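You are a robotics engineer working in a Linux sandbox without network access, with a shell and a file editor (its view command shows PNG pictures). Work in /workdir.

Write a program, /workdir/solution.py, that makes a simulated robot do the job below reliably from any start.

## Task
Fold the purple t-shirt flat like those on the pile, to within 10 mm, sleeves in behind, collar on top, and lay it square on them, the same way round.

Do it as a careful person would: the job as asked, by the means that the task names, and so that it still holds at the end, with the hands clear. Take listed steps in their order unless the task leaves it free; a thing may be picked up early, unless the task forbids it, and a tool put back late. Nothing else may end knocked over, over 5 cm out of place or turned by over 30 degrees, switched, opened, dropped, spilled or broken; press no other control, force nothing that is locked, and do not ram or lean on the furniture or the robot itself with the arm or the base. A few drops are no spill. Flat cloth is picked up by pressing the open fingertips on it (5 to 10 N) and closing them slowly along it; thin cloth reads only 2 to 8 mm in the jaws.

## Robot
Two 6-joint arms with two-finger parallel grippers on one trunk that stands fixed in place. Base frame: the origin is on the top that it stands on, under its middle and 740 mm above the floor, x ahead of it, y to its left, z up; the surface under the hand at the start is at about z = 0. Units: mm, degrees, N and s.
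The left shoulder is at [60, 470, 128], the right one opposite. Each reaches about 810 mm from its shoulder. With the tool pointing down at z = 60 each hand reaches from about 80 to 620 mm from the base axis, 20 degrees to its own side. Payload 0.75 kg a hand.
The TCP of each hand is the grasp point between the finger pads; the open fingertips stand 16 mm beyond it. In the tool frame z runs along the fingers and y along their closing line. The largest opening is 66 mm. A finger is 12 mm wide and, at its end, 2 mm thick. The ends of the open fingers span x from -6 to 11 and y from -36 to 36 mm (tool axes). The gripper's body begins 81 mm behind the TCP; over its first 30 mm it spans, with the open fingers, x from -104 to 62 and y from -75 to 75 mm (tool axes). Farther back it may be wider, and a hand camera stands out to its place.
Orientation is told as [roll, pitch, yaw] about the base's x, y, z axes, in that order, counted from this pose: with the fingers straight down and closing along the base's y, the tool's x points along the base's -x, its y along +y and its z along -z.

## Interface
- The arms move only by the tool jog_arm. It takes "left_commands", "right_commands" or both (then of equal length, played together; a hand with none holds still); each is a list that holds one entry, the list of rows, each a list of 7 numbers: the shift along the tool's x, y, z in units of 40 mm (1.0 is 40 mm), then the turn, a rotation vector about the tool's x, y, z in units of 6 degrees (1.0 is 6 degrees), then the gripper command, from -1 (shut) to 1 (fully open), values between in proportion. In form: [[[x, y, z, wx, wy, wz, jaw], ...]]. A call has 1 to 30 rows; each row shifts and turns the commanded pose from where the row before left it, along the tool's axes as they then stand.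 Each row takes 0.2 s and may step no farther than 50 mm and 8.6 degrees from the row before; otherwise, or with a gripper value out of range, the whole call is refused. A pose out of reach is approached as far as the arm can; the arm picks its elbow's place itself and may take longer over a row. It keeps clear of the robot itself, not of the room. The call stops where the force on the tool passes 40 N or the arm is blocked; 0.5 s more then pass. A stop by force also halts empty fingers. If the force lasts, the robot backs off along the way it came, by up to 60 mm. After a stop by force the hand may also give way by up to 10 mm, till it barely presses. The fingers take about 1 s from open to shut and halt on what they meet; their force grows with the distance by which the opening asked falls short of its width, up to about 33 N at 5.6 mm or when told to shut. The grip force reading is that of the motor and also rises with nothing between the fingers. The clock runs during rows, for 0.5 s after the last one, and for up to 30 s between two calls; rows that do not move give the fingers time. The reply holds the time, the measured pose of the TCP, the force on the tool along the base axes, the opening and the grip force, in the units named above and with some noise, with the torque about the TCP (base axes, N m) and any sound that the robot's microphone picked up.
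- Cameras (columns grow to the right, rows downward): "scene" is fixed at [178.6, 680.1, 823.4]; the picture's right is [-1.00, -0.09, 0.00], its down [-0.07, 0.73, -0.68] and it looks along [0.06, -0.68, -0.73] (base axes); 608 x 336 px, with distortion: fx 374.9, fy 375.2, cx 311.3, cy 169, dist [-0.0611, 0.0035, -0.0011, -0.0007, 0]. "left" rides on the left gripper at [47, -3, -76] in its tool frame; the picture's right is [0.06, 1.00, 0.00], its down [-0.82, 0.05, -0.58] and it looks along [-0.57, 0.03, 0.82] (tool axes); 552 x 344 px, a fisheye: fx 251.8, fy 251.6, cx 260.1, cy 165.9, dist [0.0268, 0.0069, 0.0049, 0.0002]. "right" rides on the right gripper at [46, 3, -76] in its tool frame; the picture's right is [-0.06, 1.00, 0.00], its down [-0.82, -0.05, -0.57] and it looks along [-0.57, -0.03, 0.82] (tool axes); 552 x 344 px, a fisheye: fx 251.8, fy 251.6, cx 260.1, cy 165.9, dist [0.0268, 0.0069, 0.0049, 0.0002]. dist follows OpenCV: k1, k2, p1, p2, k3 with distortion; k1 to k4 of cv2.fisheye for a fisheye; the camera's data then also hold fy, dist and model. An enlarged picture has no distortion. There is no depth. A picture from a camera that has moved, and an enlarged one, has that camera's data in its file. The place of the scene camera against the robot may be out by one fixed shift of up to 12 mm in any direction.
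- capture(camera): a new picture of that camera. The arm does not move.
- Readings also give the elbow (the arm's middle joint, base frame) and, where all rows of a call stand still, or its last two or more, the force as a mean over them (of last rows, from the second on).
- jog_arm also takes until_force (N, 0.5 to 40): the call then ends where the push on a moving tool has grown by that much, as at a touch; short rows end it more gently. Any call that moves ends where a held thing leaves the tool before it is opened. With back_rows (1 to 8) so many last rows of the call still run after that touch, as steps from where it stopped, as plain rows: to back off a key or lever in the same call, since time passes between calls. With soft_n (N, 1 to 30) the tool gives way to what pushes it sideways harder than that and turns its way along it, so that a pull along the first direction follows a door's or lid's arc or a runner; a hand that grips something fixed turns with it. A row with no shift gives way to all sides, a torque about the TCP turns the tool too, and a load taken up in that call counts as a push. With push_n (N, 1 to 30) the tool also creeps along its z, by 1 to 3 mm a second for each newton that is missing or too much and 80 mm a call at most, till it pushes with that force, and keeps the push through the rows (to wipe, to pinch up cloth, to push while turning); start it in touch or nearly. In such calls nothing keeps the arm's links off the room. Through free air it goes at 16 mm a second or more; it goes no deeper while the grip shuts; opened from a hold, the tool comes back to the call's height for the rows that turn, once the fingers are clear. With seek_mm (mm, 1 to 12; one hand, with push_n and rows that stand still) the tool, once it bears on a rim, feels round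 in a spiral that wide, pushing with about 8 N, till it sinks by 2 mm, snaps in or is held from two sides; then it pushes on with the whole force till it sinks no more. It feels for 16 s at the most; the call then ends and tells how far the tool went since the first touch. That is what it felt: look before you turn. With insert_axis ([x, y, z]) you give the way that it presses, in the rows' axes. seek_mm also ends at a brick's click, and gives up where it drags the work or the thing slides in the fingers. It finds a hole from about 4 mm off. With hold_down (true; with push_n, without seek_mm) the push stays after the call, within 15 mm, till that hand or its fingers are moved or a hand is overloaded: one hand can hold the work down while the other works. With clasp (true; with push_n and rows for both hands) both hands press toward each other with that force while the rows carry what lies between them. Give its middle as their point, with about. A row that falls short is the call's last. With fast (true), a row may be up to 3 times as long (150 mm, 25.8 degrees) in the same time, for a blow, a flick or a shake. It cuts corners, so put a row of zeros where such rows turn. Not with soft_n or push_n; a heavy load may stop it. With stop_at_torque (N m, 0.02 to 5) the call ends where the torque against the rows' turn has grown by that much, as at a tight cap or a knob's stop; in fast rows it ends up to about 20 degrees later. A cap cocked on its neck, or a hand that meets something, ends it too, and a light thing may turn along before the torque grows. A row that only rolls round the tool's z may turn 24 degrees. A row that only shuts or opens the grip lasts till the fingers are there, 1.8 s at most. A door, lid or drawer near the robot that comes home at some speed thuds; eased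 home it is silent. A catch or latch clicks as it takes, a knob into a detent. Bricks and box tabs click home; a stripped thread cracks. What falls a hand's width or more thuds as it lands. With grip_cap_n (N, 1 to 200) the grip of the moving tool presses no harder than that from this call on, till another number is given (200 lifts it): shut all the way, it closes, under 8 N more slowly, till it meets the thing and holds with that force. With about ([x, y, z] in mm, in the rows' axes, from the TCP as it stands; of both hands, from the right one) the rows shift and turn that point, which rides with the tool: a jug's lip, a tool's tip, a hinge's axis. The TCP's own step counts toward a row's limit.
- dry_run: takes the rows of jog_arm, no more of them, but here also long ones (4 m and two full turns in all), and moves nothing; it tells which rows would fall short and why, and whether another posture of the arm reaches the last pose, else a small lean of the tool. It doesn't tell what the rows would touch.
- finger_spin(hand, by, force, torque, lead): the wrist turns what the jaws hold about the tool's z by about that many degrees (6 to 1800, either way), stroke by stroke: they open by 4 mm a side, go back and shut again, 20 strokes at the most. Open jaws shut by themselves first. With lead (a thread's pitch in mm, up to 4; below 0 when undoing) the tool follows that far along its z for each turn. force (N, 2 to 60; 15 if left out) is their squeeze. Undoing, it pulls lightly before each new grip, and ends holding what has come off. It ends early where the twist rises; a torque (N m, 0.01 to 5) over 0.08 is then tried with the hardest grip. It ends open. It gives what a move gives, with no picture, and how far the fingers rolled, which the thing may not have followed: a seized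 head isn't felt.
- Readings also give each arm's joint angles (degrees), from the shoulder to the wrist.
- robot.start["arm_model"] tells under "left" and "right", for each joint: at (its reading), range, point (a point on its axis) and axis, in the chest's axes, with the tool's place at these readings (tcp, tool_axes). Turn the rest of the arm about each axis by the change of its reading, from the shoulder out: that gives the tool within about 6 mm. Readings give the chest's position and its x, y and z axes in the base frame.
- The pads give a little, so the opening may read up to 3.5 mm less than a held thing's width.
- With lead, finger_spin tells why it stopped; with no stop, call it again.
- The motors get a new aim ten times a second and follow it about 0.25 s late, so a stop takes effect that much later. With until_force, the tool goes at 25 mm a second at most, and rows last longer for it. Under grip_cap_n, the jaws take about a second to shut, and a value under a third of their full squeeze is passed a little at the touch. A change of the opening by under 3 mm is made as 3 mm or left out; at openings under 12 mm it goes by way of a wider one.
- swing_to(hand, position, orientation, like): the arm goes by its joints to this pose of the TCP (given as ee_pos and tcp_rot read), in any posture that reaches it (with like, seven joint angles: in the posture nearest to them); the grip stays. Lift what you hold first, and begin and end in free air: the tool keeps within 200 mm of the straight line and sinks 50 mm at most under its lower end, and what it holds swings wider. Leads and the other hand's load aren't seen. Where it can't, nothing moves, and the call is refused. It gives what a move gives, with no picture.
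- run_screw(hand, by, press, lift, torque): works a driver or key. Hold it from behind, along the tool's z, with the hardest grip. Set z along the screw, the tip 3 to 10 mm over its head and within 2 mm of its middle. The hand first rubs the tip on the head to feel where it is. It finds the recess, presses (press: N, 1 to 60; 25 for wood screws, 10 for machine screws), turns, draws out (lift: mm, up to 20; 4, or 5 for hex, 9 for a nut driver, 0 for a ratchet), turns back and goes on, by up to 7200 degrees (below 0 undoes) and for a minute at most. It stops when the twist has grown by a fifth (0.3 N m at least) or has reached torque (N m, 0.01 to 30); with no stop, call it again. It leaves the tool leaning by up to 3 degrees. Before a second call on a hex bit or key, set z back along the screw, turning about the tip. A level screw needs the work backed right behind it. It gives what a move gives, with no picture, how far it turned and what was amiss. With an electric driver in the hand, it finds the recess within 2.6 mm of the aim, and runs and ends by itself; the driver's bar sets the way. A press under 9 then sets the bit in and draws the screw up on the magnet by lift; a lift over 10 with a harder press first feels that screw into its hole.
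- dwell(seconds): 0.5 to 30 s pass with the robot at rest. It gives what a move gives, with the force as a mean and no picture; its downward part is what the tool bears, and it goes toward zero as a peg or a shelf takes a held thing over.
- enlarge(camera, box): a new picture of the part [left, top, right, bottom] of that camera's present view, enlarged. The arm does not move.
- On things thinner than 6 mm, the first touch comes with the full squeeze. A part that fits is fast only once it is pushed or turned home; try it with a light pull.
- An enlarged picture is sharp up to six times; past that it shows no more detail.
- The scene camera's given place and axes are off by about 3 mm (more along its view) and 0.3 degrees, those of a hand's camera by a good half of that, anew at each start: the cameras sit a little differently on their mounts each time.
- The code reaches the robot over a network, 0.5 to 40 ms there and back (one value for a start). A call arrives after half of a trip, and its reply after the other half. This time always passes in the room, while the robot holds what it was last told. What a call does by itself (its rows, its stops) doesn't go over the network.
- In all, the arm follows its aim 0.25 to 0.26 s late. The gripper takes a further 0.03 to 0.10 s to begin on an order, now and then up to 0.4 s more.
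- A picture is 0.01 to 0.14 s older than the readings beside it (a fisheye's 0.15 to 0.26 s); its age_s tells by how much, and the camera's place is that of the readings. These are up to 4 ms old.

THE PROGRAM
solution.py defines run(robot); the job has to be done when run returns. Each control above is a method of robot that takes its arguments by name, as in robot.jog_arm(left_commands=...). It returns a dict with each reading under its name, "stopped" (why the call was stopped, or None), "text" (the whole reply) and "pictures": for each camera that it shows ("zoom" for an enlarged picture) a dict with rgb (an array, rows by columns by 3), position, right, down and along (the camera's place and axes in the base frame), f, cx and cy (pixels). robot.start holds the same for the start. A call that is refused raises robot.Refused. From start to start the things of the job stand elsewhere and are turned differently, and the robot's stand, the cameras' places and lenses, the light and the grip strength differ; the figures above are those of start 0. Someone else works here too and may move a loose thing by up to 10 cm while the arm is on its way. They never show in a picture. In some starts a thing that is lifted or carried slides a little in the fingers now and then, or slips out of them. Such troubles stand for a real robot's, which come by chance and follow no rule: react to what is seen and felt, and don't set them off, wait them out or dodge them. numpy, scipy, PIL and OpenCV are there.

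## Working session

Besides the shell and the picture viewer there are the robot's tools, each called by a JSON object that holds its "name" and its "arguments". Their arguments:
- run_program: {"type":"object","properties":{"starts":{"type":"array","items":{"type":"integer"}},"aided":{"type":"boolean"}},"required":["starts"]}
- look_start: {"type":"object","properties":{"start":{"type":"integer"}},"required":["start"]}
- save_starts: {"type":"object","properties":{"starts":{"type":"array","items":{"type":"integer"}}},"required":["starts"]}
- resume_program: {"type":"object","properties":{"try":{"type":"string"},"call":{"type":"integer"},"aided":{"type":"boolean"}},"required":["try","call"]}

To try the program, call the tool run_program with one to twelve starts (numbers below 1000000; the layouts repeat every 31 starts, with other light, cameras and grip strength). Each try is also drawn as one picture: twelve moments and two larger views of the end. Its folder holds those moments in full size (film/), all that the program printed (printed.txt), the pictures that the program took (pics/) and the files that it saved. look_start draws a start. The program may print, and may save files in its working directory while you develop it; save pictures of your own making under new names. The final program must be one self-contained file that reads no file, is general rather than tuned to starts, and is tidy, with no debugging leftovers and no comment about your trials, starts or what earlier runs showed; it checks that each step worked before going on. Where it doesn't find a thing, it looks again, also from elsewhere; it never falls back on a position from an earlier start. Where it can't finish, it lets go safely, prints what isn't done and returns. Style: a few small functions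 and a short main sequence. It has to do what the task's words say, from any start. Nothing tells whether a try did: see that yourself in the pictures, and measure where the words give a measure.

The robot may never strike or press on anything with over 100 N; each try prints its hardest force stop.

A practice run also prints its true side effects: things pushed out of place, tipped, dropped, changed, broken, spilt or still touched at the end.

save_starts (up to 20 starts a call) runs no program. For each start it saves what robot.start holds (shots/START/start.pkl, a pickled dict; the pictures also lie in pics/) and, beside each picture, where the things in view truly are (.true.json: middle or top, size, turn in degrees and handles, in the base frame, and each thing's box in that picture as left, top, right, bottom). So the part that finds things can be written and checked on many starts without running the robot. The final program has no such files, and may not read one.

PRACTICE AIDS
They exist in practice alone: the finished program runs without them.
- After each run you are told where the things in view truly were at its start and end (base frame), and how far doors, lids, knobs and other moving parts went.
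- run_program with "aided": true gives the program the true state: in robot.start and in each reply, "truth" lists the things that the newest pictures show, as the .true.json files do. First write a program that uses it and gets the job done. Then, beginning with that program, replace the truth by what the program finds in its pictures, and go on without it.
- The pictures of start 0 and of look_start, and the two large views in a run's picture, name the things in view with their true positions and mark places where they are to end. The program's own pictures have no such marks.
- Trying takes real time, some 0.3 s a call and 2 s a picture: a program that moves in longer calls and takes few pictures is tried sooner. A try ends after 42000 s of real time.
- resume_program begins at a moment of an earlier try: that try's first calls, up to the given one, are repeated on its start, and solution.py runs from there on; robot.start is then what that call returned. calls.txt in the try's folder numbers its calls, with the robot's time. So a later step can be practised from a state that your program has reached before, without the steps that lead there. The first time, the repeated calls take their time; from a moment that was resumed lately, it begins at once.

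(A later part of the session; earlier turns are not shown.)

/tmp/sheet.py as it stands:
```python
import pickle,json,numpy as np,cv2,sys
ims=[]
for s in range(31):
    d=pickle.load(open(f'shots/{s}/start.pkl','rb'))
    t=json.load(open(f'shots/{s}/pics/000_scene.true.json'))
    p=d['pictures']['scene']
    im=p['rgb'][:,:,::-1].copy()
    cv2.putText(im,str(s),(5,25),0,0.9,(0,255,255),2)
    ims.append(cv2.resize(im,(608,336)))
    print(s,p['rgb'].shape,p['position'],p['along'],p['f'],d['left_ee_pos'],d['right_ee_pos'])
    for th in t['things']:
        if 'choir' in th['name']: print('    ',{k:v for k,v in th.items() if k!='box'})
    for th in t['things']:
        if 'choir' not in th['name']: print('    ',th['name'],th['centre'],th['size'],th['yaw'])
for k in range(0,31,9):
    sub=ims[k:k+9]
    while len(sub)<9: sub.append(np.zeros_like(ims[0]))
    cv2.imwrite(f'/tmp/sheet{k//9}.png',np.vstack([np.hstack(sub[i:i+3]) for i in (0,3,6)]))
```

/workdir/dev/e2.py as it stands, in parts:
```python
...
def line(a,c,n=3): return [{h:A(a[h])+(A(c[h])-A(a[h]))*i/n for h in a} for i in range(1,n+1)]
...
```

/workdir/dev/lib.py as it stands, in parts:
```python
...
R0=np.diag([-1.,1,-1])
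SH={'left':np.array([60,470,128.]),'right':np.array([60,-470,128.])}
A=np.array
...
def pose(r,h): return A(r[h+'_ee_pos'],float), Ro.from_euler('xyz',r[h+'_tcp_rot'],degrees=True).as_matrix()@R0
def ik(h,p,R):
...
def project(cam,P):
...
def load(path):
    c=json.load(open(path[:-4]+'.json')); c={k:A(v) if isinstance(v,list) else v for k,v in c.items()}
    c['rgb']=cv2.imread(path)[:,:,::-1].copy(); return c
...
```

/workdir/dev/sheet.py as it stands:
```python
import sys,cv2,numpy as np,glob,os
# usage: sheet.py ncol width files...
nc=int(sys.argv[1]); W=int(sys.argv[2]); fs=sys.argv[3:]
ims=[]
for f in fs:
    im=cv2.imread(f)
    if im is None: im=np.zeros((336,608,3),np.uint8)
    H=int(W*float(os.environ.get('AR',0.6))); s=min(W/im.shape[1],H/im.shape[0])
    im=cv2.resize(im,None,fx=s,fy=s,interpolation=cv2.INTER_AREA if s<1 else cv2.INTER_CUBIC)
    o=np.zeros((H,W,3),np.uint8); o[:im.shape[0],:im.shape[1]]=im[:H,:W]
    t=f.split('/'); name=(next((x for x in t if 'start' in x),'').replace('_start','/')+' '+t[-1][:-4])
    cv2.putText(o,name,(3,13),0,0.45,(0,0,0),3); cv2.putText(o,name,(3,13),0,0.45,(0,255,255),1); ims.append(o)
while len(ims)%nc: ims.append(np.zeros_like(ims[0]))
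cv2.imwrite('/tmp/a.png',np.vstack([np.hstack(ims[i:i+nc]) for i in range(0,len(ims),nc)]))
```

View /tmp/a1.png

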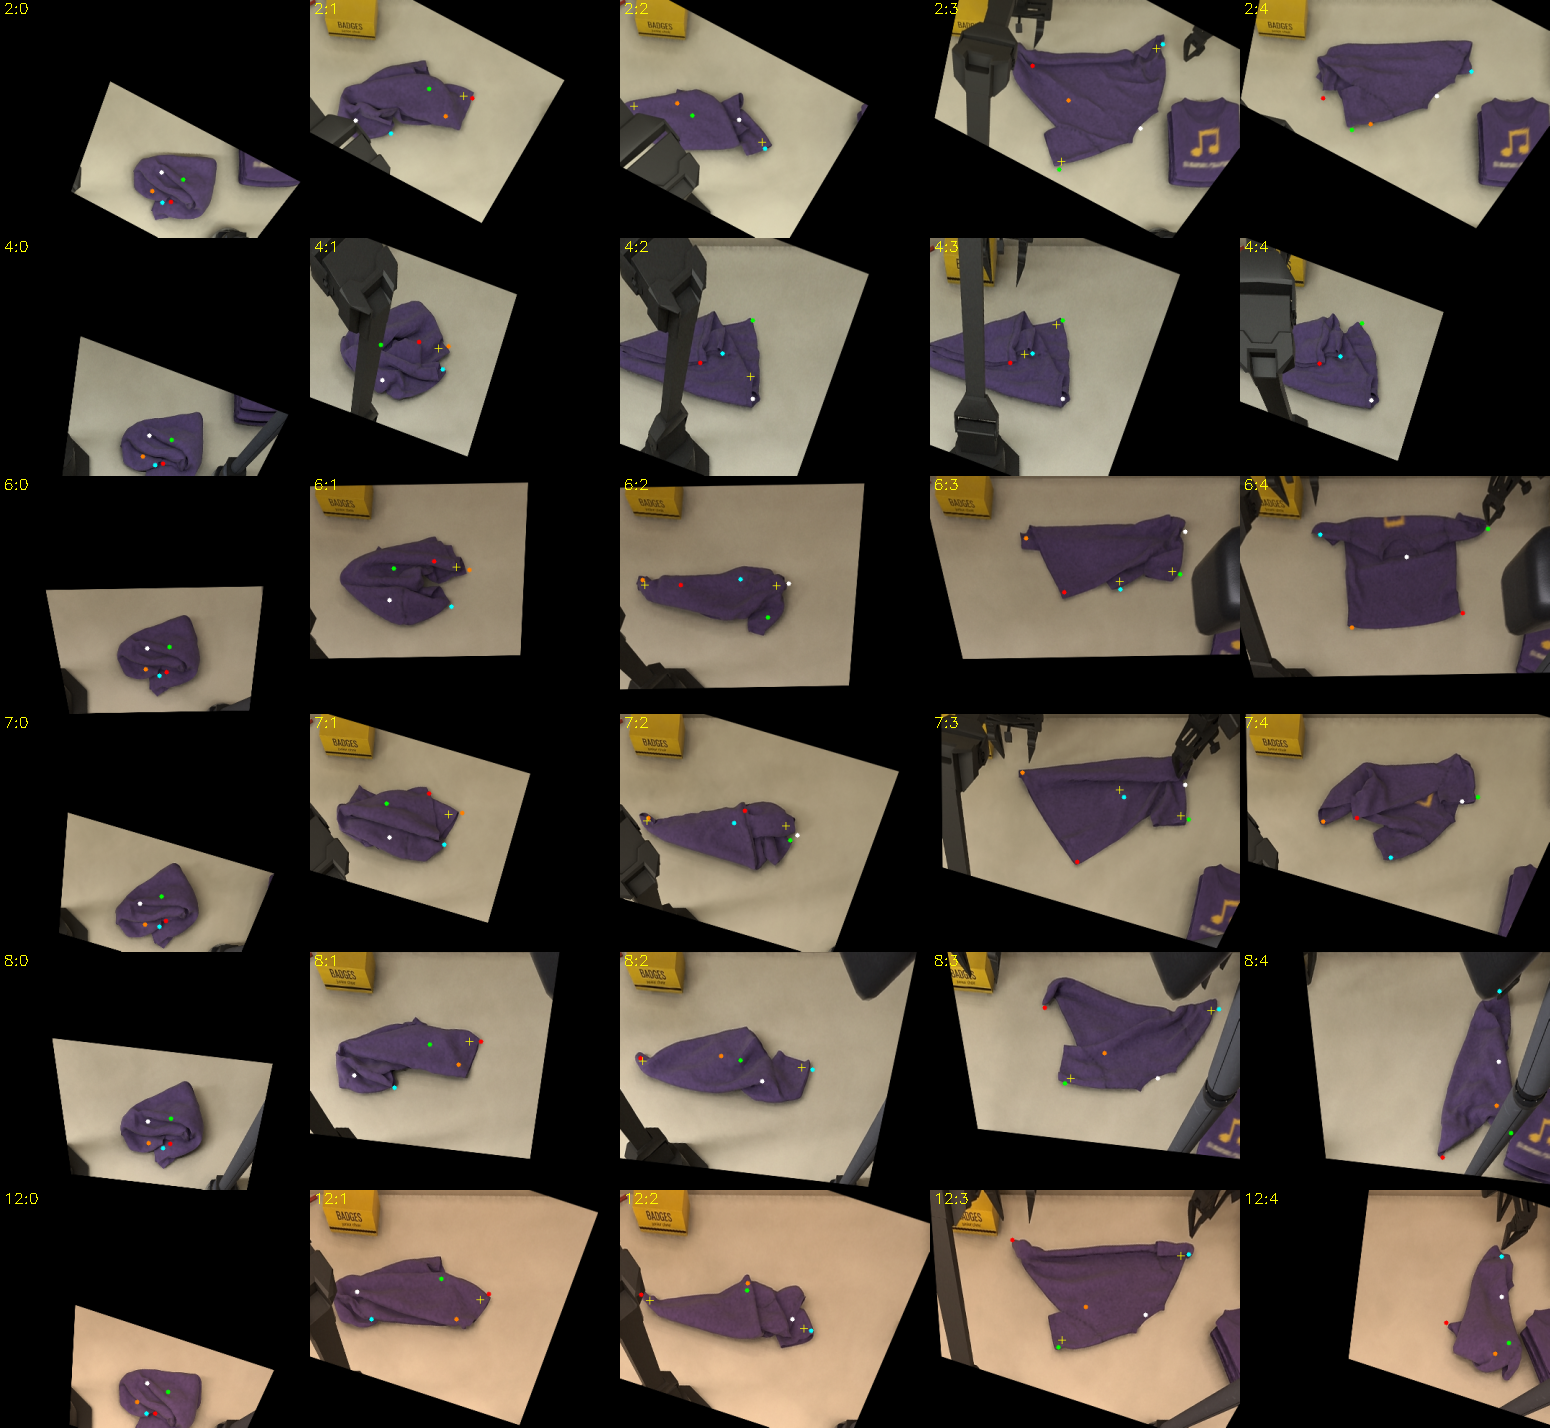

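View /tmp/a2.png

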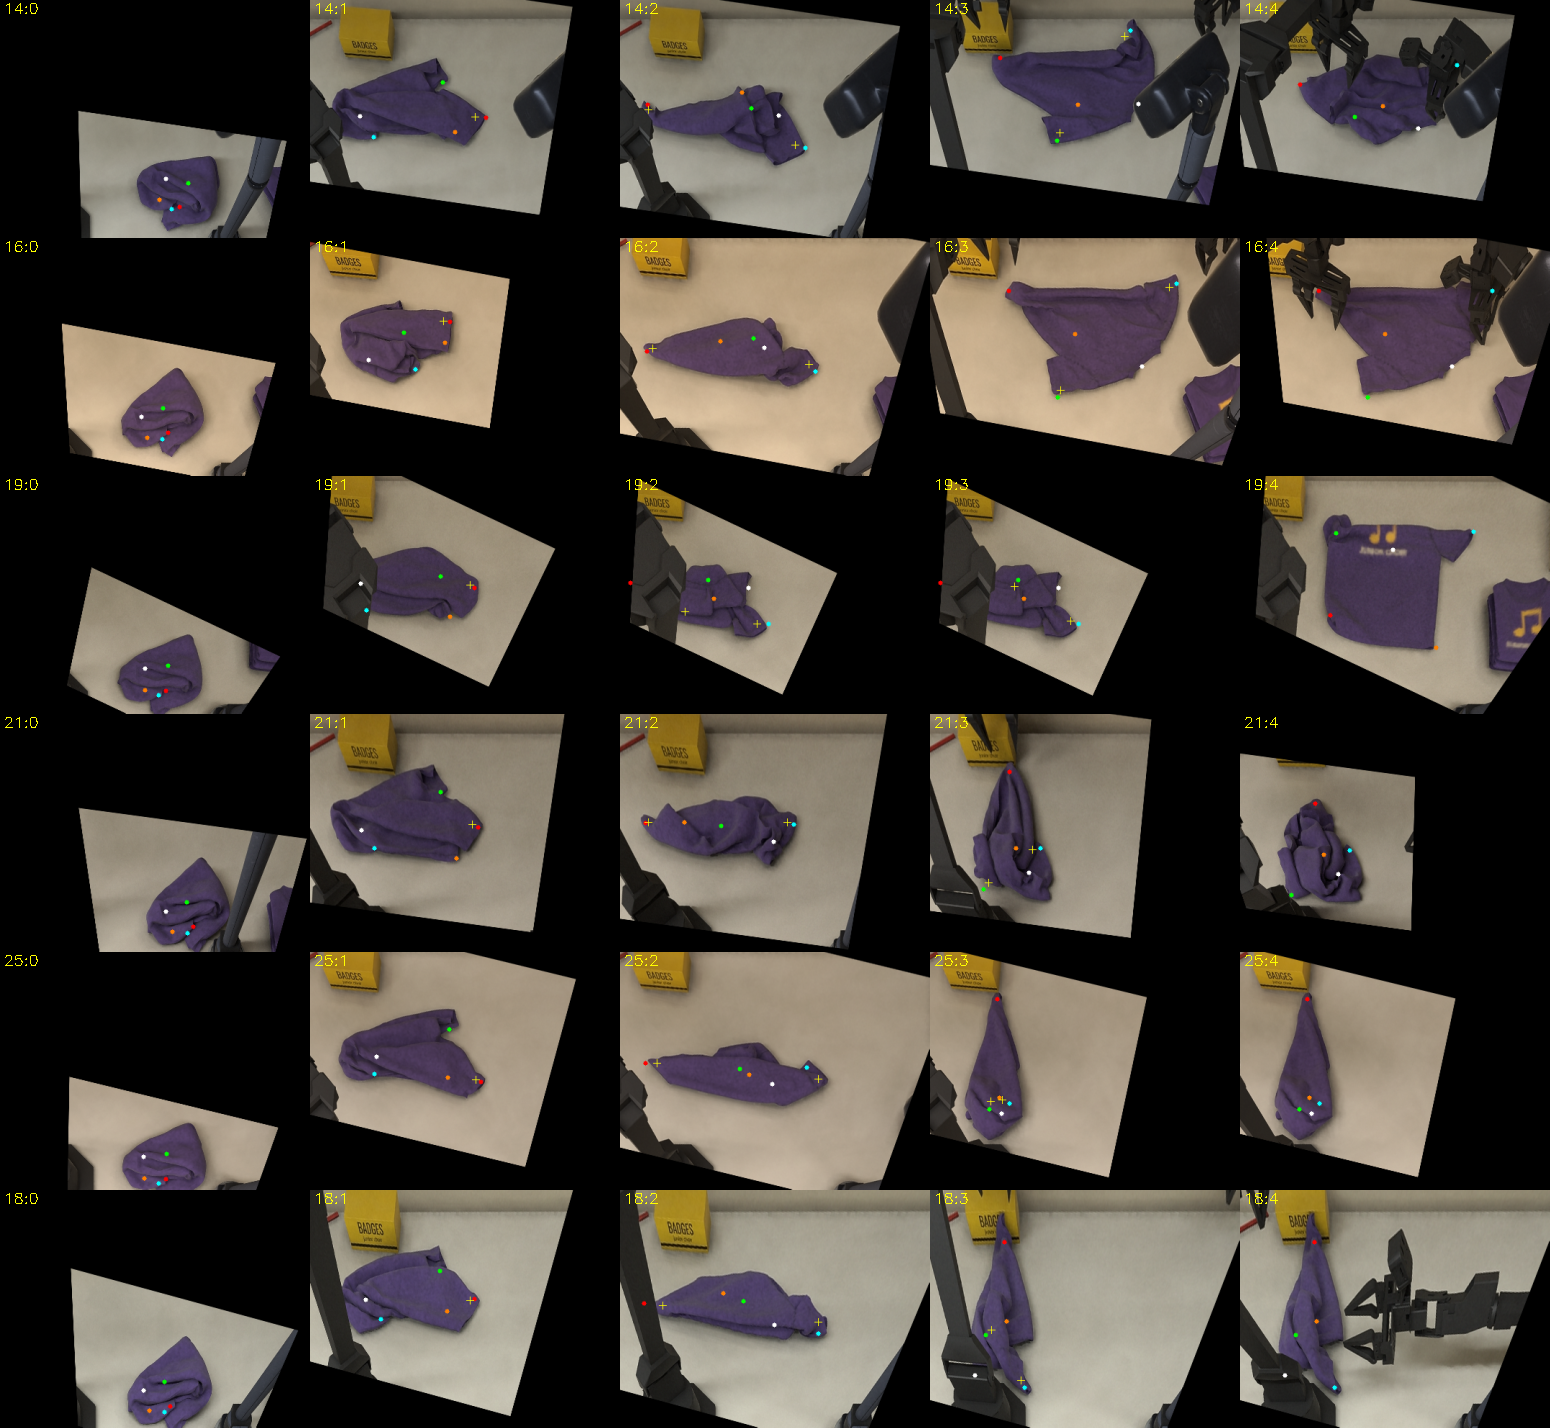

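View /workdir/start0/pics/000_scene.png

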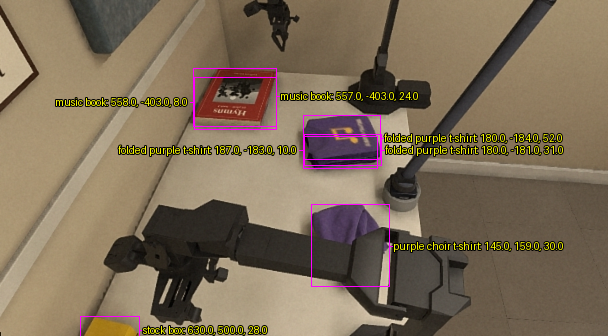

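```bash
cd /workdir/dev; cat > /tmp/l.py <<'E'
import json,pickle,numpy as np
for s in range(31):
    T=json.load(open(f'/workdir/shots/{s}/pics/000_scene.true.json'))['things']
    d={}
    for f in ('scene','left','right'):
        for t in json.load(open(f'/workdir/shots/{s}/pics/000_{f}.true.json'))['things']:
            if t['name'] not in d or t['centre'][2]>d[t['name']]['centre'][2]: d[t['name']]=t
    g=lambda n:(lambda t:f"{t['centre'][0]:5.0f},{t['centre'][1]:5.0f} {t.get('yaw',0):5.0f}" if t else ' '*17)(d.get(n))
    st=pickle.load(open(f'/workdir/shots/{s}/start.pkl','rb'))
    print(s,'\t heap',g('purple choir t-shirt')[:11],'| pile',g('folded purple t-shirt'),'| book',g('music book'),'| box',g('stock box'),'| pen',g('pencil'),[k for k in d if k not in('purple choir t-shirt','folded purple t-shirt','music book','stock box','pencil')])
print(json.dumps(st['arm_model']['right'])[:1500]); print(json.dumps(st['arm_model']['left'])[:1500]); print(st.keys()); print({k:v for k,v in st['pictures']['left'].items() if k!='rgb'})
E
python /tmp/l.py; ls ../runs/006_start2/pics | head -80 | tr '\n' ' '
```

```text
0 	 heap   145,  159 | pile   180, -184   -77 | book   557, -403    -1 | box   630,  500   -95 | pen   645,  680   -60 []
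1 	 heap   141,  184 | pile   259, -279   -94 | book   557, -403    -1 | box                   | pen                   []
2 	 heap   169,  123 | pile   284, -121   -89 | book   557, -403    -1 | box                   | pen                   []
3 	 heap   233,  113 | pile   240, -258  -122 | book   557, -453    -1 | box   630,  450   -95 | pen   645,  630   -60 []
4 	 heap   106,  150 | pile   303, -111   -89 | book   557, -403    -1 | box                   | pen                   []
5 	 heap   136,  -62 | pile   136,  196   102 | book                   | box                   | pen                   []
6 	 heap   191,  147 | pile   226, -258  -105 | book   557, -403    -1 | box                   | pen                   []
7 	 heap   161,  160 | pile   138, -198  -105 | book   557, -403    -1 | box   630,  500   -95 | pen                   []
8 	 heap   203,  141 | pile   174, -224  -108 | book   557, -403    -1 | box                   | pen                   []
9 	 heap   184,  132 | pile   185, -191   -74 | book   557, -453    -1 | box                   | pen                   []
10 	 heap   200,  218 | pile   231, -272  -115 | book   557, -403    -1 | box                   | pen                   []
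11 	 heap    75,  132 | pile                   | book   457, -453    -1 | box   530,  450   -95 | pen   545,  630   -60 []
12 	 heap   107,  166 | pile   257, -259   -67 | book   557, -403    -1 | box   630,  500   -95 | pen                   []
13 	 heap   205,   57 | pile   266, -226  -114 | book   557, -503    -1 | box   630,  400   -95 | pen                   []
14 	 heap   158,  104 | pile   127, -220   -65 | book   507, -453    -1 | box   580,  450   -95 | pen                   []
15 	 heap   181,  104 | pile   185, -245   -95 | book                   | box   630,  400   -95 | pen   645,  580   -60 []
16 	 heap   195,  156 | pile   189, -184   -71 | book   557, -403    -1 | box                   | pen                   []
17 	 heap   106,  176 | pile                   | book   557, -353    -1 | box                   | pen                   []
18 	 heap   136,  150 | pile   130, -231  -123 | book   507, -453    -1 | box                   | pen                   []
19 	 heap   139,  151 | pile   271, -158   -88 | book   557, -403    -1 | box                   | pen                   []
20 	 heap   210,  163 | pile   186, -159   -82 | book   557, -353    -1 | box                   | pen                   []
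21 	 heap   146,   87 | pile    75, -206   -86 | book   507, -453    -1 | box   580,  450   -95 | pen                   []
22 	 heap   130, -124 | pile                   | book                   | box                   | pen                   []
23 	 heap   129,  115 | pile   234, -123   -94 | book   557, -403    -1 | box   630,  500   -95 | pen                   []
24 	 heap   117,  142 | pile   111, -255   -93 | book   557, -403    -1 | box   630,  500   -95 | pen                   []
25 	 heap   106,  153 | pile   239, -263  -120 | book   557, -403    -1 | box   630,  500   -95 | pen                   []
26 	 heap   203,  141 | pile   226, -190  -109 | book   557, -403    -1 | box   630,  500   -95 | pen   645,  680   -60 []
27 	 heap   181,   65 | pile   205, -221   -72 | book   557, -503    -1 | box   630,  400   -95 | pen                   []
28 	 heap   106,  138 | pile   121, -220   -81 | book   557, -403    -1 | box   630,  500   -95 | pen                   []
29 	 heap   136,  -20 | pile    94,  261   114 | book                   | box                   | pen                   []
30 	 heap   198,  214 | pile   129, -209   -76 | book   557, -353    -1 | box                   | pen                   []
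{"at": [0.08, -3.71, 0.0, 99.27, 0.03, 85.55, 0.24], "range": [[-175.0, 175.0], [-104.0, 70.0], [0.0, 0.0], [2.0, 178.0], [-175.0, 175.0], [-105.0, 126.0], [-175.0, 175.0]], "point": [[60.0, -470.0, -48.0], [60.0, -470.0, 0.0], [60.0, -470.0, 0.0], [100.0, -469.9, 303.3], [299.1, -469.7, 283.9], [398.6, -469.5, 274.2], [396.6, -469.5, 169.5]], "axis": [[0.0, 0.0, 1.0], [-0.0014, 1.0, 0.0], [0.0, 0.0, 0.0], [-0.0014, 1.0, 0.0], [0.9953, 0.0014, -0.0969], [-0.0014, 1.0, 0.0006], [-0.0194, 0.0005, -0.9998]], "slides": [false, false, false, false, false, false, false], "tcp": [394.8, -469.4, 74.5], "tool_axes": [[-0.9998, 0.0035, 0.0186], [0.0036, 1.0, 0.0005], [-0.0186, 0.0005, -0.9998]]}
{"at": [35.24, -17.81, 0.0, 88.05, 0.0, 110.74, 35.13], "range": [[-175.0, 175.0], [-104.0, 70.0], [0.0, 0.0], [2.0, 178.0], [-175.0, 175.0], [-105.0, 126.0], [-175.0, 175.0]], "point": [[60.0, 470.0, -48.0], [60.0, 470.0, 0.0], [60.0, 470.0, 0.0], [31.4, 490.2, 303.9], [185.1, 381.6, 371.5], [261.9, 327.3, 405.3], [260.5, 328.3, 300.6]], "axis": [[0.0, 0.0, -1.0], [0.5771, 0.8167, 0.0], [0.0, 0.0, 0.0], [0.5771, 0.8167, 0.0], [-0.7686, 0.5431, -0.3381], [0.5771, 0.8167, -0.0001], [0.014, -0.0098, 0.9999]], "slides": [false, false, false, false, false, false, false], "tcp": [259.2, 329.3, 205.6], "tool_axes": [[-0.9999, 0.0012, 0.0133], [0.0013, 1.0, 0.0098], [-0.0133, 0.0098, -0.9999]]}
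dict_keys(['stopped', 'text', 'time', 'left_ee_pos', 'left_tcp_rot', 'left_wrist_force', 'left_torque', 'left_finger_gap', 'left_finger_force', 'left_joint angles', 'left_elbow', 'right_ee_pos', 'right_tcp_rot', 'right_wrist_force', 'right_torque', 'right_finger_gap', 'right_finger_force', 'right_joint angles', 'right_elbow', 'chest position', 'chest axes', 'pictures', 'arm_model'])
{'position': array([213.7, 325.8, 410. ]), 'right': array([-0.0599,  0.9981,  0.0098]), 'down': array([0.8245, 0.0439, 0.5642]), 'along': array([ 0.5627,  0.0418, -0.8256]), 'f': 251.8, 'cx': 260.1, 'cy': 165.9, 'fy': 251.6, 'dist': array([0.0268, 0.0069, 0.0049, 0.0002]), 'model': 'fisheye', 'age_s': 0.189}
000_left.json 000_left.png 000_right.json 000_right.png 000_scene.json 000_scene.png 002_right.json 002_right.png 005_right.json 005_right.png 007_right.json 007_right.png 009_right.json 009_right.png 012_right.json 012_right.png 014_right.json 014_right.png 016_right.json 016_right.png 019_right.json 019_right.png 021_right.json 021_right.png 023_right.json 023_right.png 026_right.json 026_right.png 028_right.json 028_right.png 030_right.json 030_right.png 033_right.json 033_right.png 035_right.json 035_right.png 037_right.json 037_right.png 040_right.json 040_right.png 042_right.json 042_right.png 044_right.json 044_right.png 047_right.json 047_right.png 049_right.json 049_right.png 052_right.json 052_right.png 054_right.json 054_right.png 057_right.json 057_right.png 059_right.json 059_right.png 061_right.json 061_right.png 064_right.json 064_right.png 066_right.json 066_right.png 068_right.json 068_right.png 071_right.json 071_right.png 073_right.json 073_right.png 075_right.json 075_right.png 078_right.json 078_right.png 080_right.json 080_right.png 082_right.json 082_right.png 085_right.json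 085_right.png 088_scene.json 088_scene.png 
```

```bash
cd /workdir/dev; ls ../runs/006_start12/pics/*.png | xargs -n1 basename | tr '\n' ' '; python sheet.py 3 520 $(ls ../runs/006_start12/pics/*_right.png | head -5) $(ls ../runs/006_start12/pics/*_left.png | head -7)
```

```text
000_left.png 000_right.png 000_scene.png 002_scene.png 003_zoom.png 011_scene.png 012_zoom.png 014_left.png 018_left.png 020_scene.png 025_scene.png 026_zoom.png 028_left.png 029_right.png 033_left.png 034_right.png 040_scene.png 045_scene.png 046_zoom.png 048_right.png 049_left.png 053_right.png 054_left.png 067_scene.png 072_scene.png 073_zoom.png 
```

View /tmp/a.png

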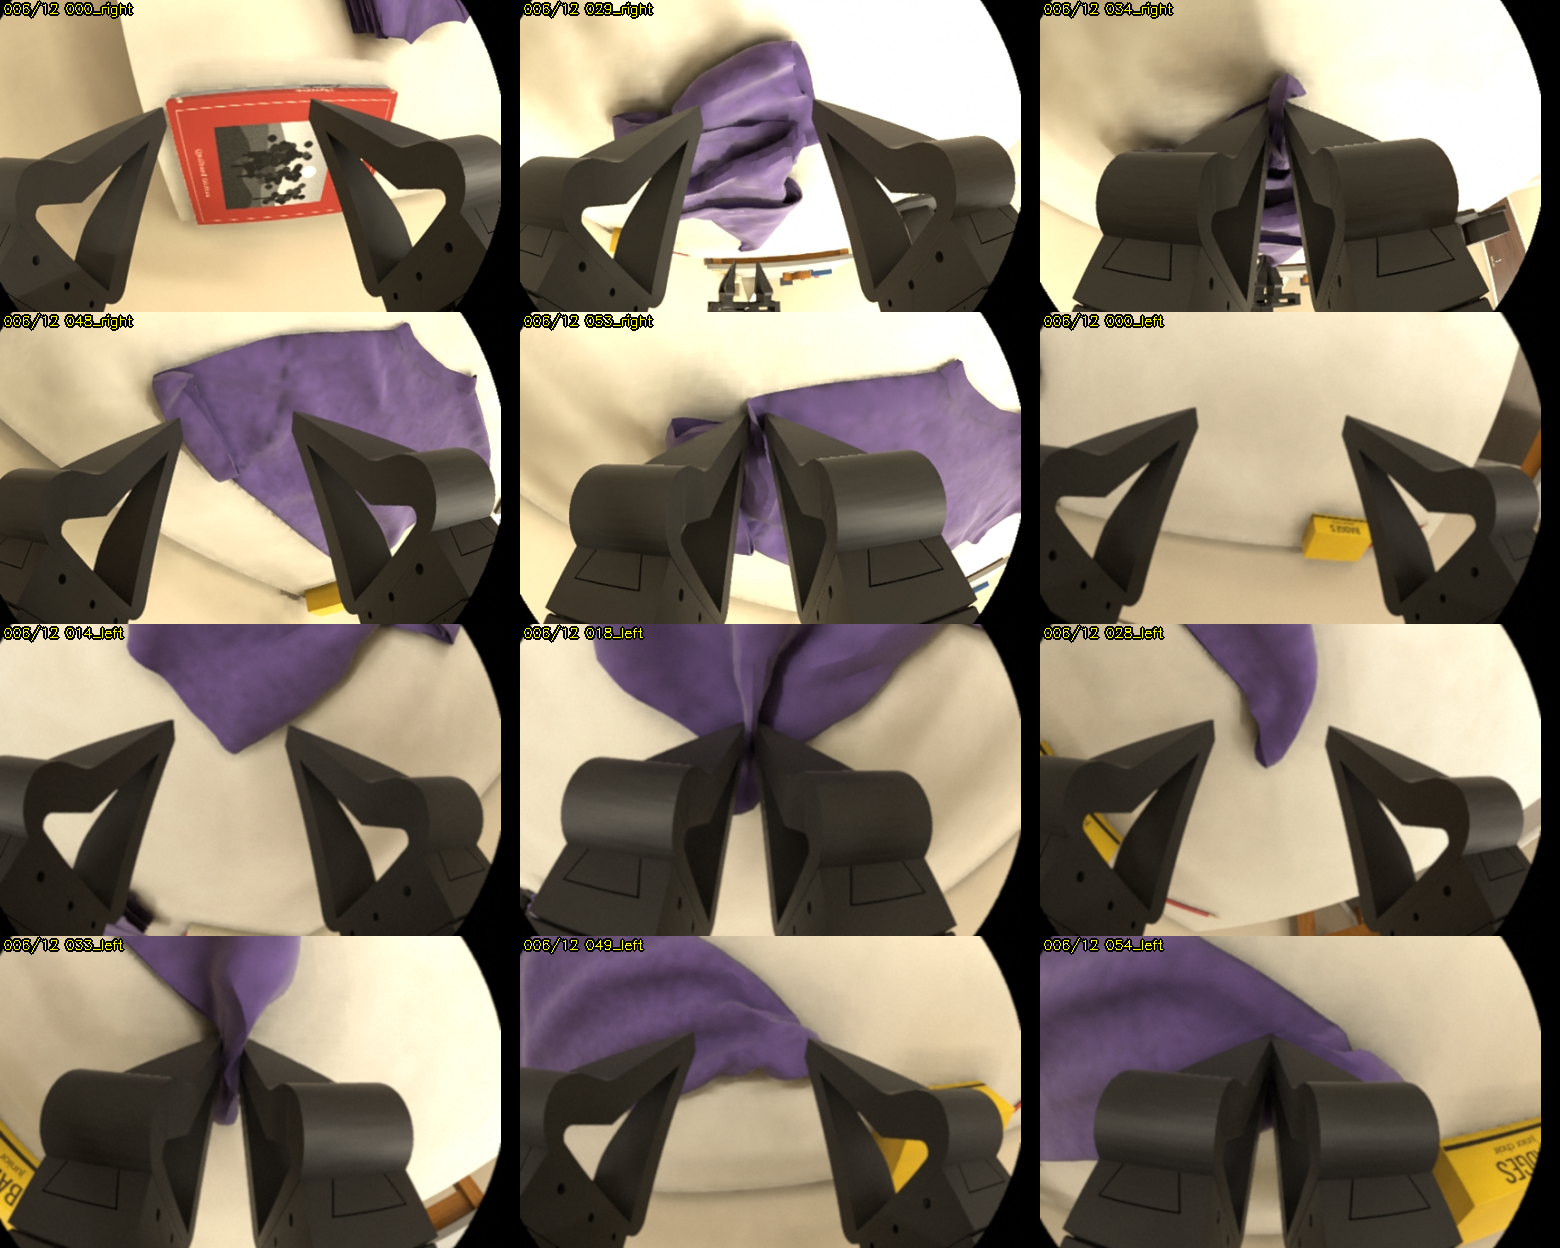

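```bash
cd /workdir/dev; head -60 ../runs/006_start2/log.txt | cut -c1-220 | head -30; grep -h -A3 "jog_arm" ../runs/006_start*/log.txt | grep -v "^#\|^    [lr] p=\|own=\|^--\|^pinch\|^D \|^stretched" | cut -c1-260 | sed 's/[0-9.-]\+/N/g' | sort | uniq -c | sort -rn | head -20
```

```text
Fri Jan  1 19:08:19 2027 variant 0
#1 jog_arm  t=2.9 dt=2.9 real=2 stop=None
    r p=[496.9, -358.3, 229.6] e=[-2.5, -1.7, -0.9] rot=[20.1, -1.3, -79.9] F=[-3.2, -1.3, -1.2] gap=66.0 j=[16, 4, 0, 86, -3, 69, 96]
    own=[[140, 146, 2], [169, 197, 2], [138, 169, 23], [201, 112, 1]] neck=[222.0, 172.0, 3.0] open=0.21 top=78.0
#2 capture right
#3 jog_arm  t=5.9 dt=3.0 real=2 stop=None
    r p=[479.8, -466.4, 211.8] e=[-1.9, 1.7, -1.9] rot=[10.9, -9.7, 0.5] F=[-5.0, 1.7, -1.9] gap=66.0 j=[-5, 6, 0, 87, 12, 79, -8]
    own=[[140, 146, 2], [169, 197, 2], [138, 169, 23], [201, 112, 1]] neck=[222.0, 172.0, 3.0] open=0.21 top=78.0
#4 capture right
#5 jog_arm  t=8.4 dt=2.5 real=2 stop=None
    r p=[512.0, -360.2, 188.7] e=[0.4, -1.6, -0.6] rot=[-2.1, 3.5, -62.6] F=[-6.6, -1.5, -1.6] gap=66.0 j=[12, 24, 0, 64, 3, 95, 75]
    own=[[140, 146, 2], [169, 197, 2], [138, 169, 23], [201, 112, 1]] neck=[222.0, 172.0, 3.0] open=0.21 top=78.0
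#6 capture right
#7 jog_arm  t=9.9 dt=1.5 real=2 stop=None
    r p=[477.1, -291.7, 250.2] e=[-0.7, -0.7, -11.7] rot=[-2.2, -11.9, -44.5] F=[0.6, 0.0, -2.5] gap=66.0 j=[28, 18, 0, 62, -12, 98, 71]
    own=[[140, 146, 2], [169, 197, 2], [138, 169, 23], [201, 112, 1]] neck=[222.0, 172.0, 3.0] open=0.21 top=78.0
#8 capture right
#9 jog_arm  t=12.3 dt=2.4 real=2 stop=None
    r p=[483.4, -483.0, 233.8] e=[0.2, -0.5, 4.0] rot=[9.5, -17.7, 7.8] F=[0.8, 0.5, 2.0] gap=66.0 j=[-8, 2, 0, 88, 14, 75, -20]
    own=[[140, 146, 2], [169, 197, 2], [138, 169, 23], [201, 112, 1]] neck=[222.0, 172.0, 3.0] open=0.21 top=78.0
#10 capture right
#11 jog_arm  t=14.6 dt=2.3 real=2 stop=None
    r p=[483.2, -489.7, 319.5] e=[-1.6, -1.3, 0.9] rot=[-2.1, 1.3, 58.7] F=[-6.4, -0.6, -5.2] gap=66.0 j=[-2, 17, 0, 49, -2, 113, -61]
    own=[[140, 146, 2], [169, 197, 2], [138, 169, 23], [201, 112, 1]] neck=[222.0, 172.0, 3.0] open=0.21 top=78.0
#12 capture right
#13 jog_arm  t=17.1 dt=2.5 real=2 stop=None
    r p=[482.0, -436.4, 178.4] e=[0.9, 2.9, -2.7] rot=[-30.0, 7.3, 115.9] F=[5.2, 1.2, 1.9] gap=66.0 j=[2, -5, 0, 111, 9, 44, -121]
    own=[[140, 146, 2], [169, 197, 2], [138, 169, 23], [201, 112, 1]] neck=[222.0, 172.0, 3.0] open=0.21 top=78.0
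#14 capture right
#15 jog_arm  t=20.1 dt=3.0 real=2 stop=None
     23     right hand out of reach, approached as far as the arm can: row N (row N: the arm is stretched; short by N mm and N degrees)
     20     stops so far: N, the hardest at N N
      7     right hand out of reach, approached as far as the arm can: row N (row N: joint N at its end (N is at the shoulder); short by N mm and N degrees)
      5     right hand out of reach, approached as far as the arm can: row N (row N: the arm is stretched; short by N mm and N degrees) | stops so far: N, the hardest at N N
      5     right hand out of reach, approached as far as the arm can: row N (row N: joint N at its end (N is at the shoulder); short by N mm and N degrees) | stops so far: N, the hardest at N N
      3     stops so far: N, the hardest at N N | stopped in row N (right hand): the force on the tool passed its limit at N N (the readings are from after the stop); the commanded pose is now the measured one
      3     right hand out of reach, approached as far as the arm can: row N (row N: joint N at its end (N is at the shoulder); short by N mm and N degrees) | stops so far: N, the hardest at N N | stopped in row N (right hand): the force on the tool passed its l
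      2     right hand out of reach, approached as far as the arm can: row N (row N: the arm can't take that pose from this posture; short by N mm and N degrees) | stops so far: N, the hardest at N N
      1     stops so far: N, the hardest at N N | stopped in row N (left hand): the force on the tool passed its limit at N N (the readings are from after the stop); the commanded pose is now the measured one
      1     stops so far: N | stopped in row N (right hand): the arm was blocked (hand on something outside); the commanded pose is now the measured one
      1     stopped in row N (right hand): the held thing left the tool; the commanded pose is now the measured one
      1     right hand out of reach, approached as far as the arm can: row N (row N: the arm would meet the robot's body; short by N mm and N degrees)
      1     right hand out of reach, approached as far as the arm can: row N (row N: joint N at its end (N is at the shoulder); short by N mm and N degrees) | stops so far: N, the hardest at N N | stopped in row N (right hand): the force on the tool passed its li
      1     left hand out of reach, approached as far as the arm can: row N (row N: joint N at its end (N is at the shoulder); short by N mm and N degrees)
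```

```bash
cd /workdir/dev; cat > /tmp/sag.py <<'E'
import sys; sys.path.insert(0,'/workdir/dev')
from lib import *
import re,glob
np.set_printoptions(precision=2,suppress=True,linewidth=170)
def chain(h,q):
    Rz=Ro.from_euler('z',q[0],degrees=True).as_matrix(); y=Rz[:,1]
    R2=Rz@Ro.from_euler('y',q[1],degrees=True).as_matrix(); e=SH[h]+R2@[60,0,300]
    R3=R2@Ro.from_euler('y',q[2]-90,degrees=True).as_matrix(); w=e+R3@[300,0,0]
    R4=R3@Ro.from_euler('x',q[3],degrees=True).as_matrix(); R5=R4@Ro.from_euler('y',q[4],degrees=True).as_matrix()
    return A([[0,0,1],y,y,R3[:,0],R4[:,1],R5[:,0]]),A([SH[h],SH[h],e,w,w,w]),w+200*R5[:,0]
rows=[]
for f in sorted(glob.glob('/workdir/runs/006_start*/log.txt')):
    s=int(f.split('start')[1].split('/')[0]); tag='';bad=False
    for l in open(f):
        if 'out of reach' in l or 'stop=' in l and 'stop=None' not in l: bad=True
        m=re.match(r'#(\d+) jog_arm (\S*) ',l)
        if m: tag=m[2]
        if tag=='push': bad=True
        m=re.match(r'    ([lr]) p=(\[.*?\]) e=(\[.*?\]) rot=(\[.*?\])',l)
        if m and not bad and tag in('','park','above','lift','lay'):
            h={'l':'left','r':'right'}[m[1]]; p,e,r=[A(eval(m[i])) for i in (2,3,4)]
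            R=Ro.from_euler('xyz',r,degrees=True).as_matrix()@R0; q=ik(h,p,R)
            if q is None: continue
            rows.append((s,h,tag,p,e,q))
print(len(rows))
for s in sorted(set(r[0] for r in rows)):
  for h in SH:
    rr=[r for r in rows if r[0]==s and r[1]==h]
    if len(rr)<6: continue
    X=[];Y=[]
    for _,_,tag,p,e,q in rr:
        ax,pt,t=chain(h,q); J=np.cross(ax,t-pt).T*np.pi/180
        com=pt[3]*0.6+t*0.4
        tau=np.einsum('ki,ki->k',ax,np.cross(com-pt,[0,0,-1]))/300
        X.append(np.c_[J[:,1]*tau[1],J[:,2]*tau[2],J[:,4]*tau[4],J[:,1]]); Y.append(e)
    X=np.vstack(X);Y=np.concatenate(Y); c=np.linalg.lstsq(X[:,:3],Y,rcond=None)[0]
    print(s,h,len(rr),'coef',c,'raw',Y.reshape(-1,3).mean(0),Y.reshape(-1,3).std(0),'res',(Y-X[:,:3]@c).reshape(-1,3).std(0))
for r in rows:
    if r[0] in(7,12,21,25): print(r[0],r[1],r[2],r[3].round(),r[4],r[5].round())
E
python /tmp/sag.py
```

```text
306
2 right 39 coef [0.11 0.15 1.4 ] raw [-0.29 -0.21 -1.95] [1.96 1.65 3.07] res [1.97 1.62 3.06]
4 right 39 coef [ 0.13  0.23 -2.76] raw [ 0.03  1.02 -2.44] [2.31 1.48 2.02] res [2.32 1.48 1.99]
6 left 16 coef [ 3.13 -4.72 -2.5 ] raw [ 17.18 -19.94 -12.58] [67.2  56.04 41.37] res [66.33 56.39 40.9 ]
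6 right 10 coef [ 0.41  0.05 -1.72] raw [-1.35  5.22 -5.59] [6.25 8.56 8.91] res [6.28 7.64 9.16]
7 left 12 coef [ 4.62 -6.61 -6.55] raw [ 21.53 -25.36 -19.64] [76.76 75.95 56.91] res [76.72 76.6  52.68]
7 right 7 coef [  5.33  -9.41 -74.81] raw [ 37.47  63.66 -36.73] [ 88.63 149.95  80.27] res [ 94.47 152.24  69.31]
8 right 39 coef [ 0.09  0.22 -8.23] raw [ 0.73 -0.37 -2.14] [1.99 1.78 3.03] res [1.99 1.78 3.03]
14 left 12 coef [ 4.19 -5.94 -6.87] raw [ 22.26 -22.13 -15.96] [76.47 60.26 47.  ] res [75.56 61.73 44.25]
14 right 7 coef [  5.42 -10.47  71.36] raw [ 35.71  56.1  -29.03] [ 91.44 129.94  62.32] res [ 94.7  126.44  57.69]
16 left 12 coef [  4.22  -6.07 -11.84] raw [ 23.14 -24.22 -16.43] [75.75 66.08 46.16] res [74.96 67.07 43.79]
16 right 7 coef [  5.31  -8.96 -27.32] raw [ 37.16  58.36 -30.  ] [ 90.29 135.95  58.18] res [ 94.22 136.25  49.84]
18 left 12 coef [  4.23  -5.9  -11.52] raw [ 23.33 -20.14 -16.55] [77.21 58.63 47.2 ] res [76.54 60.43 44.19]
18 right 6 coef [ 0.17  0.17 -9.3 ] raw [ 1.18  0.42 -2.93] [1.98 3.19 3.32] res [2.   1.72 4.06]
19 right 39 coef [ 0.    0.19 -5.32] raw [ 0.1   0.04 -0.91] [2.14 1.99 2.19] res [2.08 1.98 2.17]
25 left 10 coef [-0.14  0.4   3.2 ] raw [-0.44 -1.61 -1.33] [1.43 1.75 5.36] res [1.8 1.6 4.9]
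12 left park [257. 638. 273.] [-3.  -2.  -3.2] [ 41. -18. 100.  -1.  99.   1.]
12 right park [ 282. -518.  276.] [ 2.4  1.7 -0.3] [-12. -24. 105.   0.  99.   0.]
12 left lift [392.   0. 476.] [-0.2 -1.1 -2.1] [-55.  27.  18.   0.  76.  -3.]
12 left lay [393. 518.  48.] [ 2.7 -2.5  7.2] [  8.   6. 119.  -1.  54.   9.]
12 left park [258. 638. 267.] [-1.7 -1.9 -8.6] [ 41. -18. 101.  -1.  98.   1.]
12 right park [ 281. -519.  276.] [1.4 1.3 0. ] [-12. -24. 105.   0. 100.   0.]
12 left above [400. 150.  65.] [4.5 2.6 4. ] [-43.  26.  85.   0.  69.  36.]
21 left park [259. 637. 275.] [-1.3 -3.  -0.8] [ 41. -18. 100.  -1.  99.   0.]
21 right park [ 282. -518.  277.] [2.2 1.6 0.6] [-12. -24. 105.  -0.  99.   0.]
21 left lift [393.  -3. 471.] [ 1.1 -4.3 -7.2] [-55.  28.  17.   1.  76. -42.]
21 left lay [394. 518.  47.] [ 3.5 -2.4  6. ] [  8.   6. 119.  -1.  54.   9.]
21 left park [261. 640. 267.] [ 1.  -0.2 -9. ] [ 41. -17. 100.  -1.  98.   1.]
21 right park [ 281. -518.  276.] [0.8 1.7 0. ] [-12. -25. 105.   0. 100.   0.]
21 left above [396. 170.  65.] [2.5 0.8 3.8] [-42.  23.  90.   0.  67.  37.]
25 left park [258. 638. 271.] [-2.  -2.1 -4.6] [ 41. -18. 100.  -1.  98.   0.]
25 right park [ 281. -520.  276.] [ 1.3 -0.1  0.5] [-13. -25. 105.   0.  99.  -0.]
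25 left lift [393.  -0. 469.] [ 0.6 -1.7 -9.4] [-55.  26.  22.   0.  74. -51.]
25 left lay [389. 516.  44.] [-1.  -4.1  2.9] [  8.   6. 121.  -1.  54.   9.]
25 left park [260. 637. 268.] [-0.5 -3.2 -8. ] [ 40. -17. 101.  -1.  98.   0.]
25 right park [ 279. -520.  276.] [-0.6 -0.2 -0.5] [-13. -25. 105.   0.  99.  -0.]
25 left above [346. 161.  64.] [1.9 1.5 2.9] [-47.  18.  98.   0.  64.  37.]
25 left lift [389. -28. 598.] [-2.4 -1.5 -0.2] [-57.  24.  24.   1.  37.  29.]
25 left lay [391. 526.  46.] [ 1.3 -4.1  4.8] [ 10.   6. 119.  -1.  54.  10.]
25 left park [260. 640. 269.] [ 0.1 -0.4 -6.6] [ 41. -17. 100.  -1.  98.   1.]
25 right park [ 279. -521.  275.] [-1.4 -0.6 -0.6] [-13. -25. 105.   0.  99.  -0.]
25 left above [391. 517.  68.] [-0.   0.3  6.7] [  8.   3. 118.  -1.  58. -63.]
25 right above [353.  63.  59.] [ 4.9 -2.8 -1.7] [ 59.  49.  45.   7.  73. -33.]
25 left lift [246. 345. 414.] [-2.4 -0.8 -1.8] [-34. -20.  73.   0. 118. -23.]
25 right lift [246. -66. 412.] [-1.8  3.6 -3.3] [ 66.  22.  23.  -2. 116.  17.]
7 left park [256. 638. 271.] [-4.  -2.5 -5. ] [ 41. -18. 101.  -0.  98.   1.]
7 right park [ 284. -518.  275.] [ 3.8  1.7 -0.9] [-12. -24. 105.   0.  99.   0.]
7 left lift [390.  -2. 472.] [-2.1 -3.8 -6.1] [-55.  26.  22.   1.  74.  36.]
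7 left lay [391. 520.  44.] [ 1.4 -0.3  2.8] [  9.   6. 120.  -0.  53.   9.]
7 left park [258. 640. 268.] [-1.7  0.4 -8.4] [ 41. -17. 101.  -1.  98.   1.]
7 right park [ 282. -518.  275.] [ 1.5  1.7 -1. ] [-12. -24. 105.   0.  99.   0.]
7 left above [422. 236.  64.] [1.7 1.4 3. ] [-33.  20.  95.   0.  65.  36.]
7 left lift [390. -35. 588.] [-0.7 -7.9 -9.8] [-57.  24.  25.   1.  36.  13.]
7 left lay [390. 525.  45.] [-0.2 -5.4  3.8] [ 10.   6. 120.  -0.  54.  10.]
7 left park [258. 637. 266.] [ -1.9  -3.3 -10.4] [ 41. -18. 101.  -1.  98.   1.]
7 right park [ 281. -519.  275.] [ 1.   1.2 -1.1] [-12. -24. 105.   0.  99.   0.]
7 left above [404. 546.  66.] [0.  0.6 4.6] [ 13.   6. 114.  -0.  59. -37.]
7 right above [396. 147.  52.] [ 6.6 -2.  -3.9] [ 55.  59.  38.  32.  51. -51.]
7 left lift [244. 316. 412.] [-3.8  2.2 -3.6] [-40. -17.  71.   0. 118. -28.]
7 right lift [248. -33. 399.] [  0.8   6.8 -15.5] [ 67.  21.  30.  -1. 105.  19.]
7 left lay [534. 356.  42.] [-6.4 -8.7  1. ] [-13.  32.  79.  -0.  70.  -1.]
7 right lay [533. -81.  39.] [-5.8  5.3 -1.7] [40. 65. 18. -0. 92. -9.]
7 left park [536. 363.  68.] [ 276.  -277.  -207.6] [-13.  31.  75.  -0.  76.  -1.]
7 right park [534. -89.  43.] [ 254.4  430.9 -233. ] [39. 64. 18. -1. 93. -9.]
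```

```bash
cd /workdir/dev; cat > /tmp/f.py <<'E'
import sys; sys.path.insert(0,'/workdir/dev')
from lib import *
import pickle
out=[]
for h in SH:
    acc=0
    for s in range(31):
        st=pickle.load(open(f'/workdir/shots/{s}/start.pkl','rb')); c=st['pictures'][h]; p,R=pose(st,h)
        if s%4==0: print(h,s,c['rgb'].shape,c['f'],c['cx'],c['cy'],c['dist'],(R.T@(c['position']-p)).round(1),(R.T@c['along']).round(3),st[h+'_finger_gap'],project(c,[p+R@[0,-33,16],p+R@[0,33,16]]).round().tolist())
        g=c['rgb'].max(2)<75
        M=np.float32([[252/c['f'],0,276-c['cx']*252/c['f']],[0,252/c['f'],172-c['cy']*252/c['f']]])
        acc=acc+cv2.warpAffine(g.astype(np.float32),M,(552,344),borderValue=1)
    im=cv2.applyColorMap((np.sqrt(acc/31)*255).astype(np.uint8),cv2.COLORMAP_JET)
    for x in range(26,552,50): cv2.line(im,(x,0),(x,344),(255,255,255),1)
    for y in range(22,344,50): cv2.line(im,(0,y),(552,y),(255,255,255),1)
    out.append(im)
cv2.imwrite('/tmp/a.png',np.hstack(out))
E
python /tmp/f.py
```

```text
left 0 (344, 552, 3) 251.8 260.1 165.9 [0.0268 0.0069 0.0049 0.0002] [ 46.6  -2.8 -75.8] [-0.573  0.034  0.819] 66.1 [[181.0, 127.0], [338.0, 135.0]]
left 4 (344, 552, 3) 251.8 260.1 165.9 [0.0268 0.0069 0.0049 0.0002] [ 46.2  -2.7 -76. ] [-0.574  0.035  0.818] 66.0 [[181.0, 126.0], [338.0, 134.0]]
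left 8 (344, 552, 3) 251.8 260.1 165.9 [0.0268 0.0069 0.0049 0.0002] [ 46.6  -3.  -75.7] [-0.576  0.034  0.817] 66.0 [[181.0, 127.0], [338.0, 135.0]]
left 12 (344, 552, 3) 251.8 260.1 165.9 [0.0268 0.0069 0.0049 0.0002] [ 46.7  -2.6 -75.5] [-0.574  0.034  0.818] 66.1 [[180.0, 128.0], [337.0, 136.0]]
left 16 (344, 552, 3) 251.8 260.1 165.9 [0.0268 0.0069 0.0049 0.0002] [ 46.3  -3.  -75.5] [-0.574  0.035  0.818] 66.0 [[181.0, 127.0], [339.0, 135.0]]
left 20 (344, 552, 3) 251.8 260.1 165.9 [0.0268 0.0069 0.0049 0.0002] [ 46.3  -2.9 -75.8] [-0.573  0.034  0.819] 66.0 [[181.0, 127.0], [338.0, 135.0]]
left 24 (344, 552, 3) 251.8 260.1 165.9 [0.0268 0.0069 0.0049 0.0002] [ 46.6  -3.1 -75.7] [-0.574  0.034  0.818] 66.1 [[182.0, 127.0], [339.0, 135.0]]
left 28 (344, 552, 3) 251.8 260.1 165.9 [0.0268 0.0069 0.0049 0.0002] [ 46.9  -3.  -75.6] [-0.575  0.033  0.818] 66.0 [[182.0, 128.0], [339.0, 136.0]]
right 0 (344, 552, 3) 251.8 260.1 165.9 [0.0268 0.0069 0.0049 0.0002] [ 46.7   3.2 -75.8] [-0.572 -0.034  0.819] 66.1 [[181.0, 136.0], [338.0, 128.0]]
right 4 (344, 552, 3) 251.8 260.1 165.9 [0.0268 0.0069 0.0049 0.0002] [ 47.    3.7 -75.7] [-0.574 -0.035  0.818] 66.0 [[181.0, 136.0], [337.0, 128.0]]
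right 8 (344, 552, 3) 251.8 260.1 165.9 [0.0268 0.0069 0.0049 0.0002] [ 46.5   3.8 -75.7] [-0.575 -0.035  0.817] 66.0 [[180.0, 135.0], [337.0, 126.0]]
right 12 (344, 552, 3) 251.8 260.1 165.9 [0.0268 0.0069 0.0049 0.0002] [ 47.3   2.7 -75.5] [-0.573 -0.033  0.819] 66.1 [[183.0, 137.0], [339.0, 129.0]]
right 16 (344, 552, 3) 251.8 260.1 165.9 [0.0268 0.0069 0.0049 0.0002] [ 45.6   2.9 -75.9] [-0.574 -0.034  0.818] 66.0 [[182.0, 133.0], [339.0, 125.0]]
right 20 (344, 552, 3) 251.8 260.1 165.9 [0.0268 0.0069 0.0049 0.0002] [ 46.6   2.  -75.5] [-0.574 -0.035  0.818] 66.0 [[184.0, 136.0], [341.0, 127.0]]
right 24 (344, 552, 3) 251.8 260.1 165.9 [0.0268 0.0069 0.0049 0.0002] [ 45.9   2.7 -75.8] [-0.574 -0.036  0.818] 66.1 [[183.0, 134.0], [340.0, 125.0]]
right 28 (344, 552, 3) 251.8 260.1 165.9 [0.0268 0.0069 0.0049 0.0002] [ 46.5   2.  -75.8] [-0.575 -0.036  0.817] 66.0 [[184.0, 135.0], [341.0, 126.0]]
```

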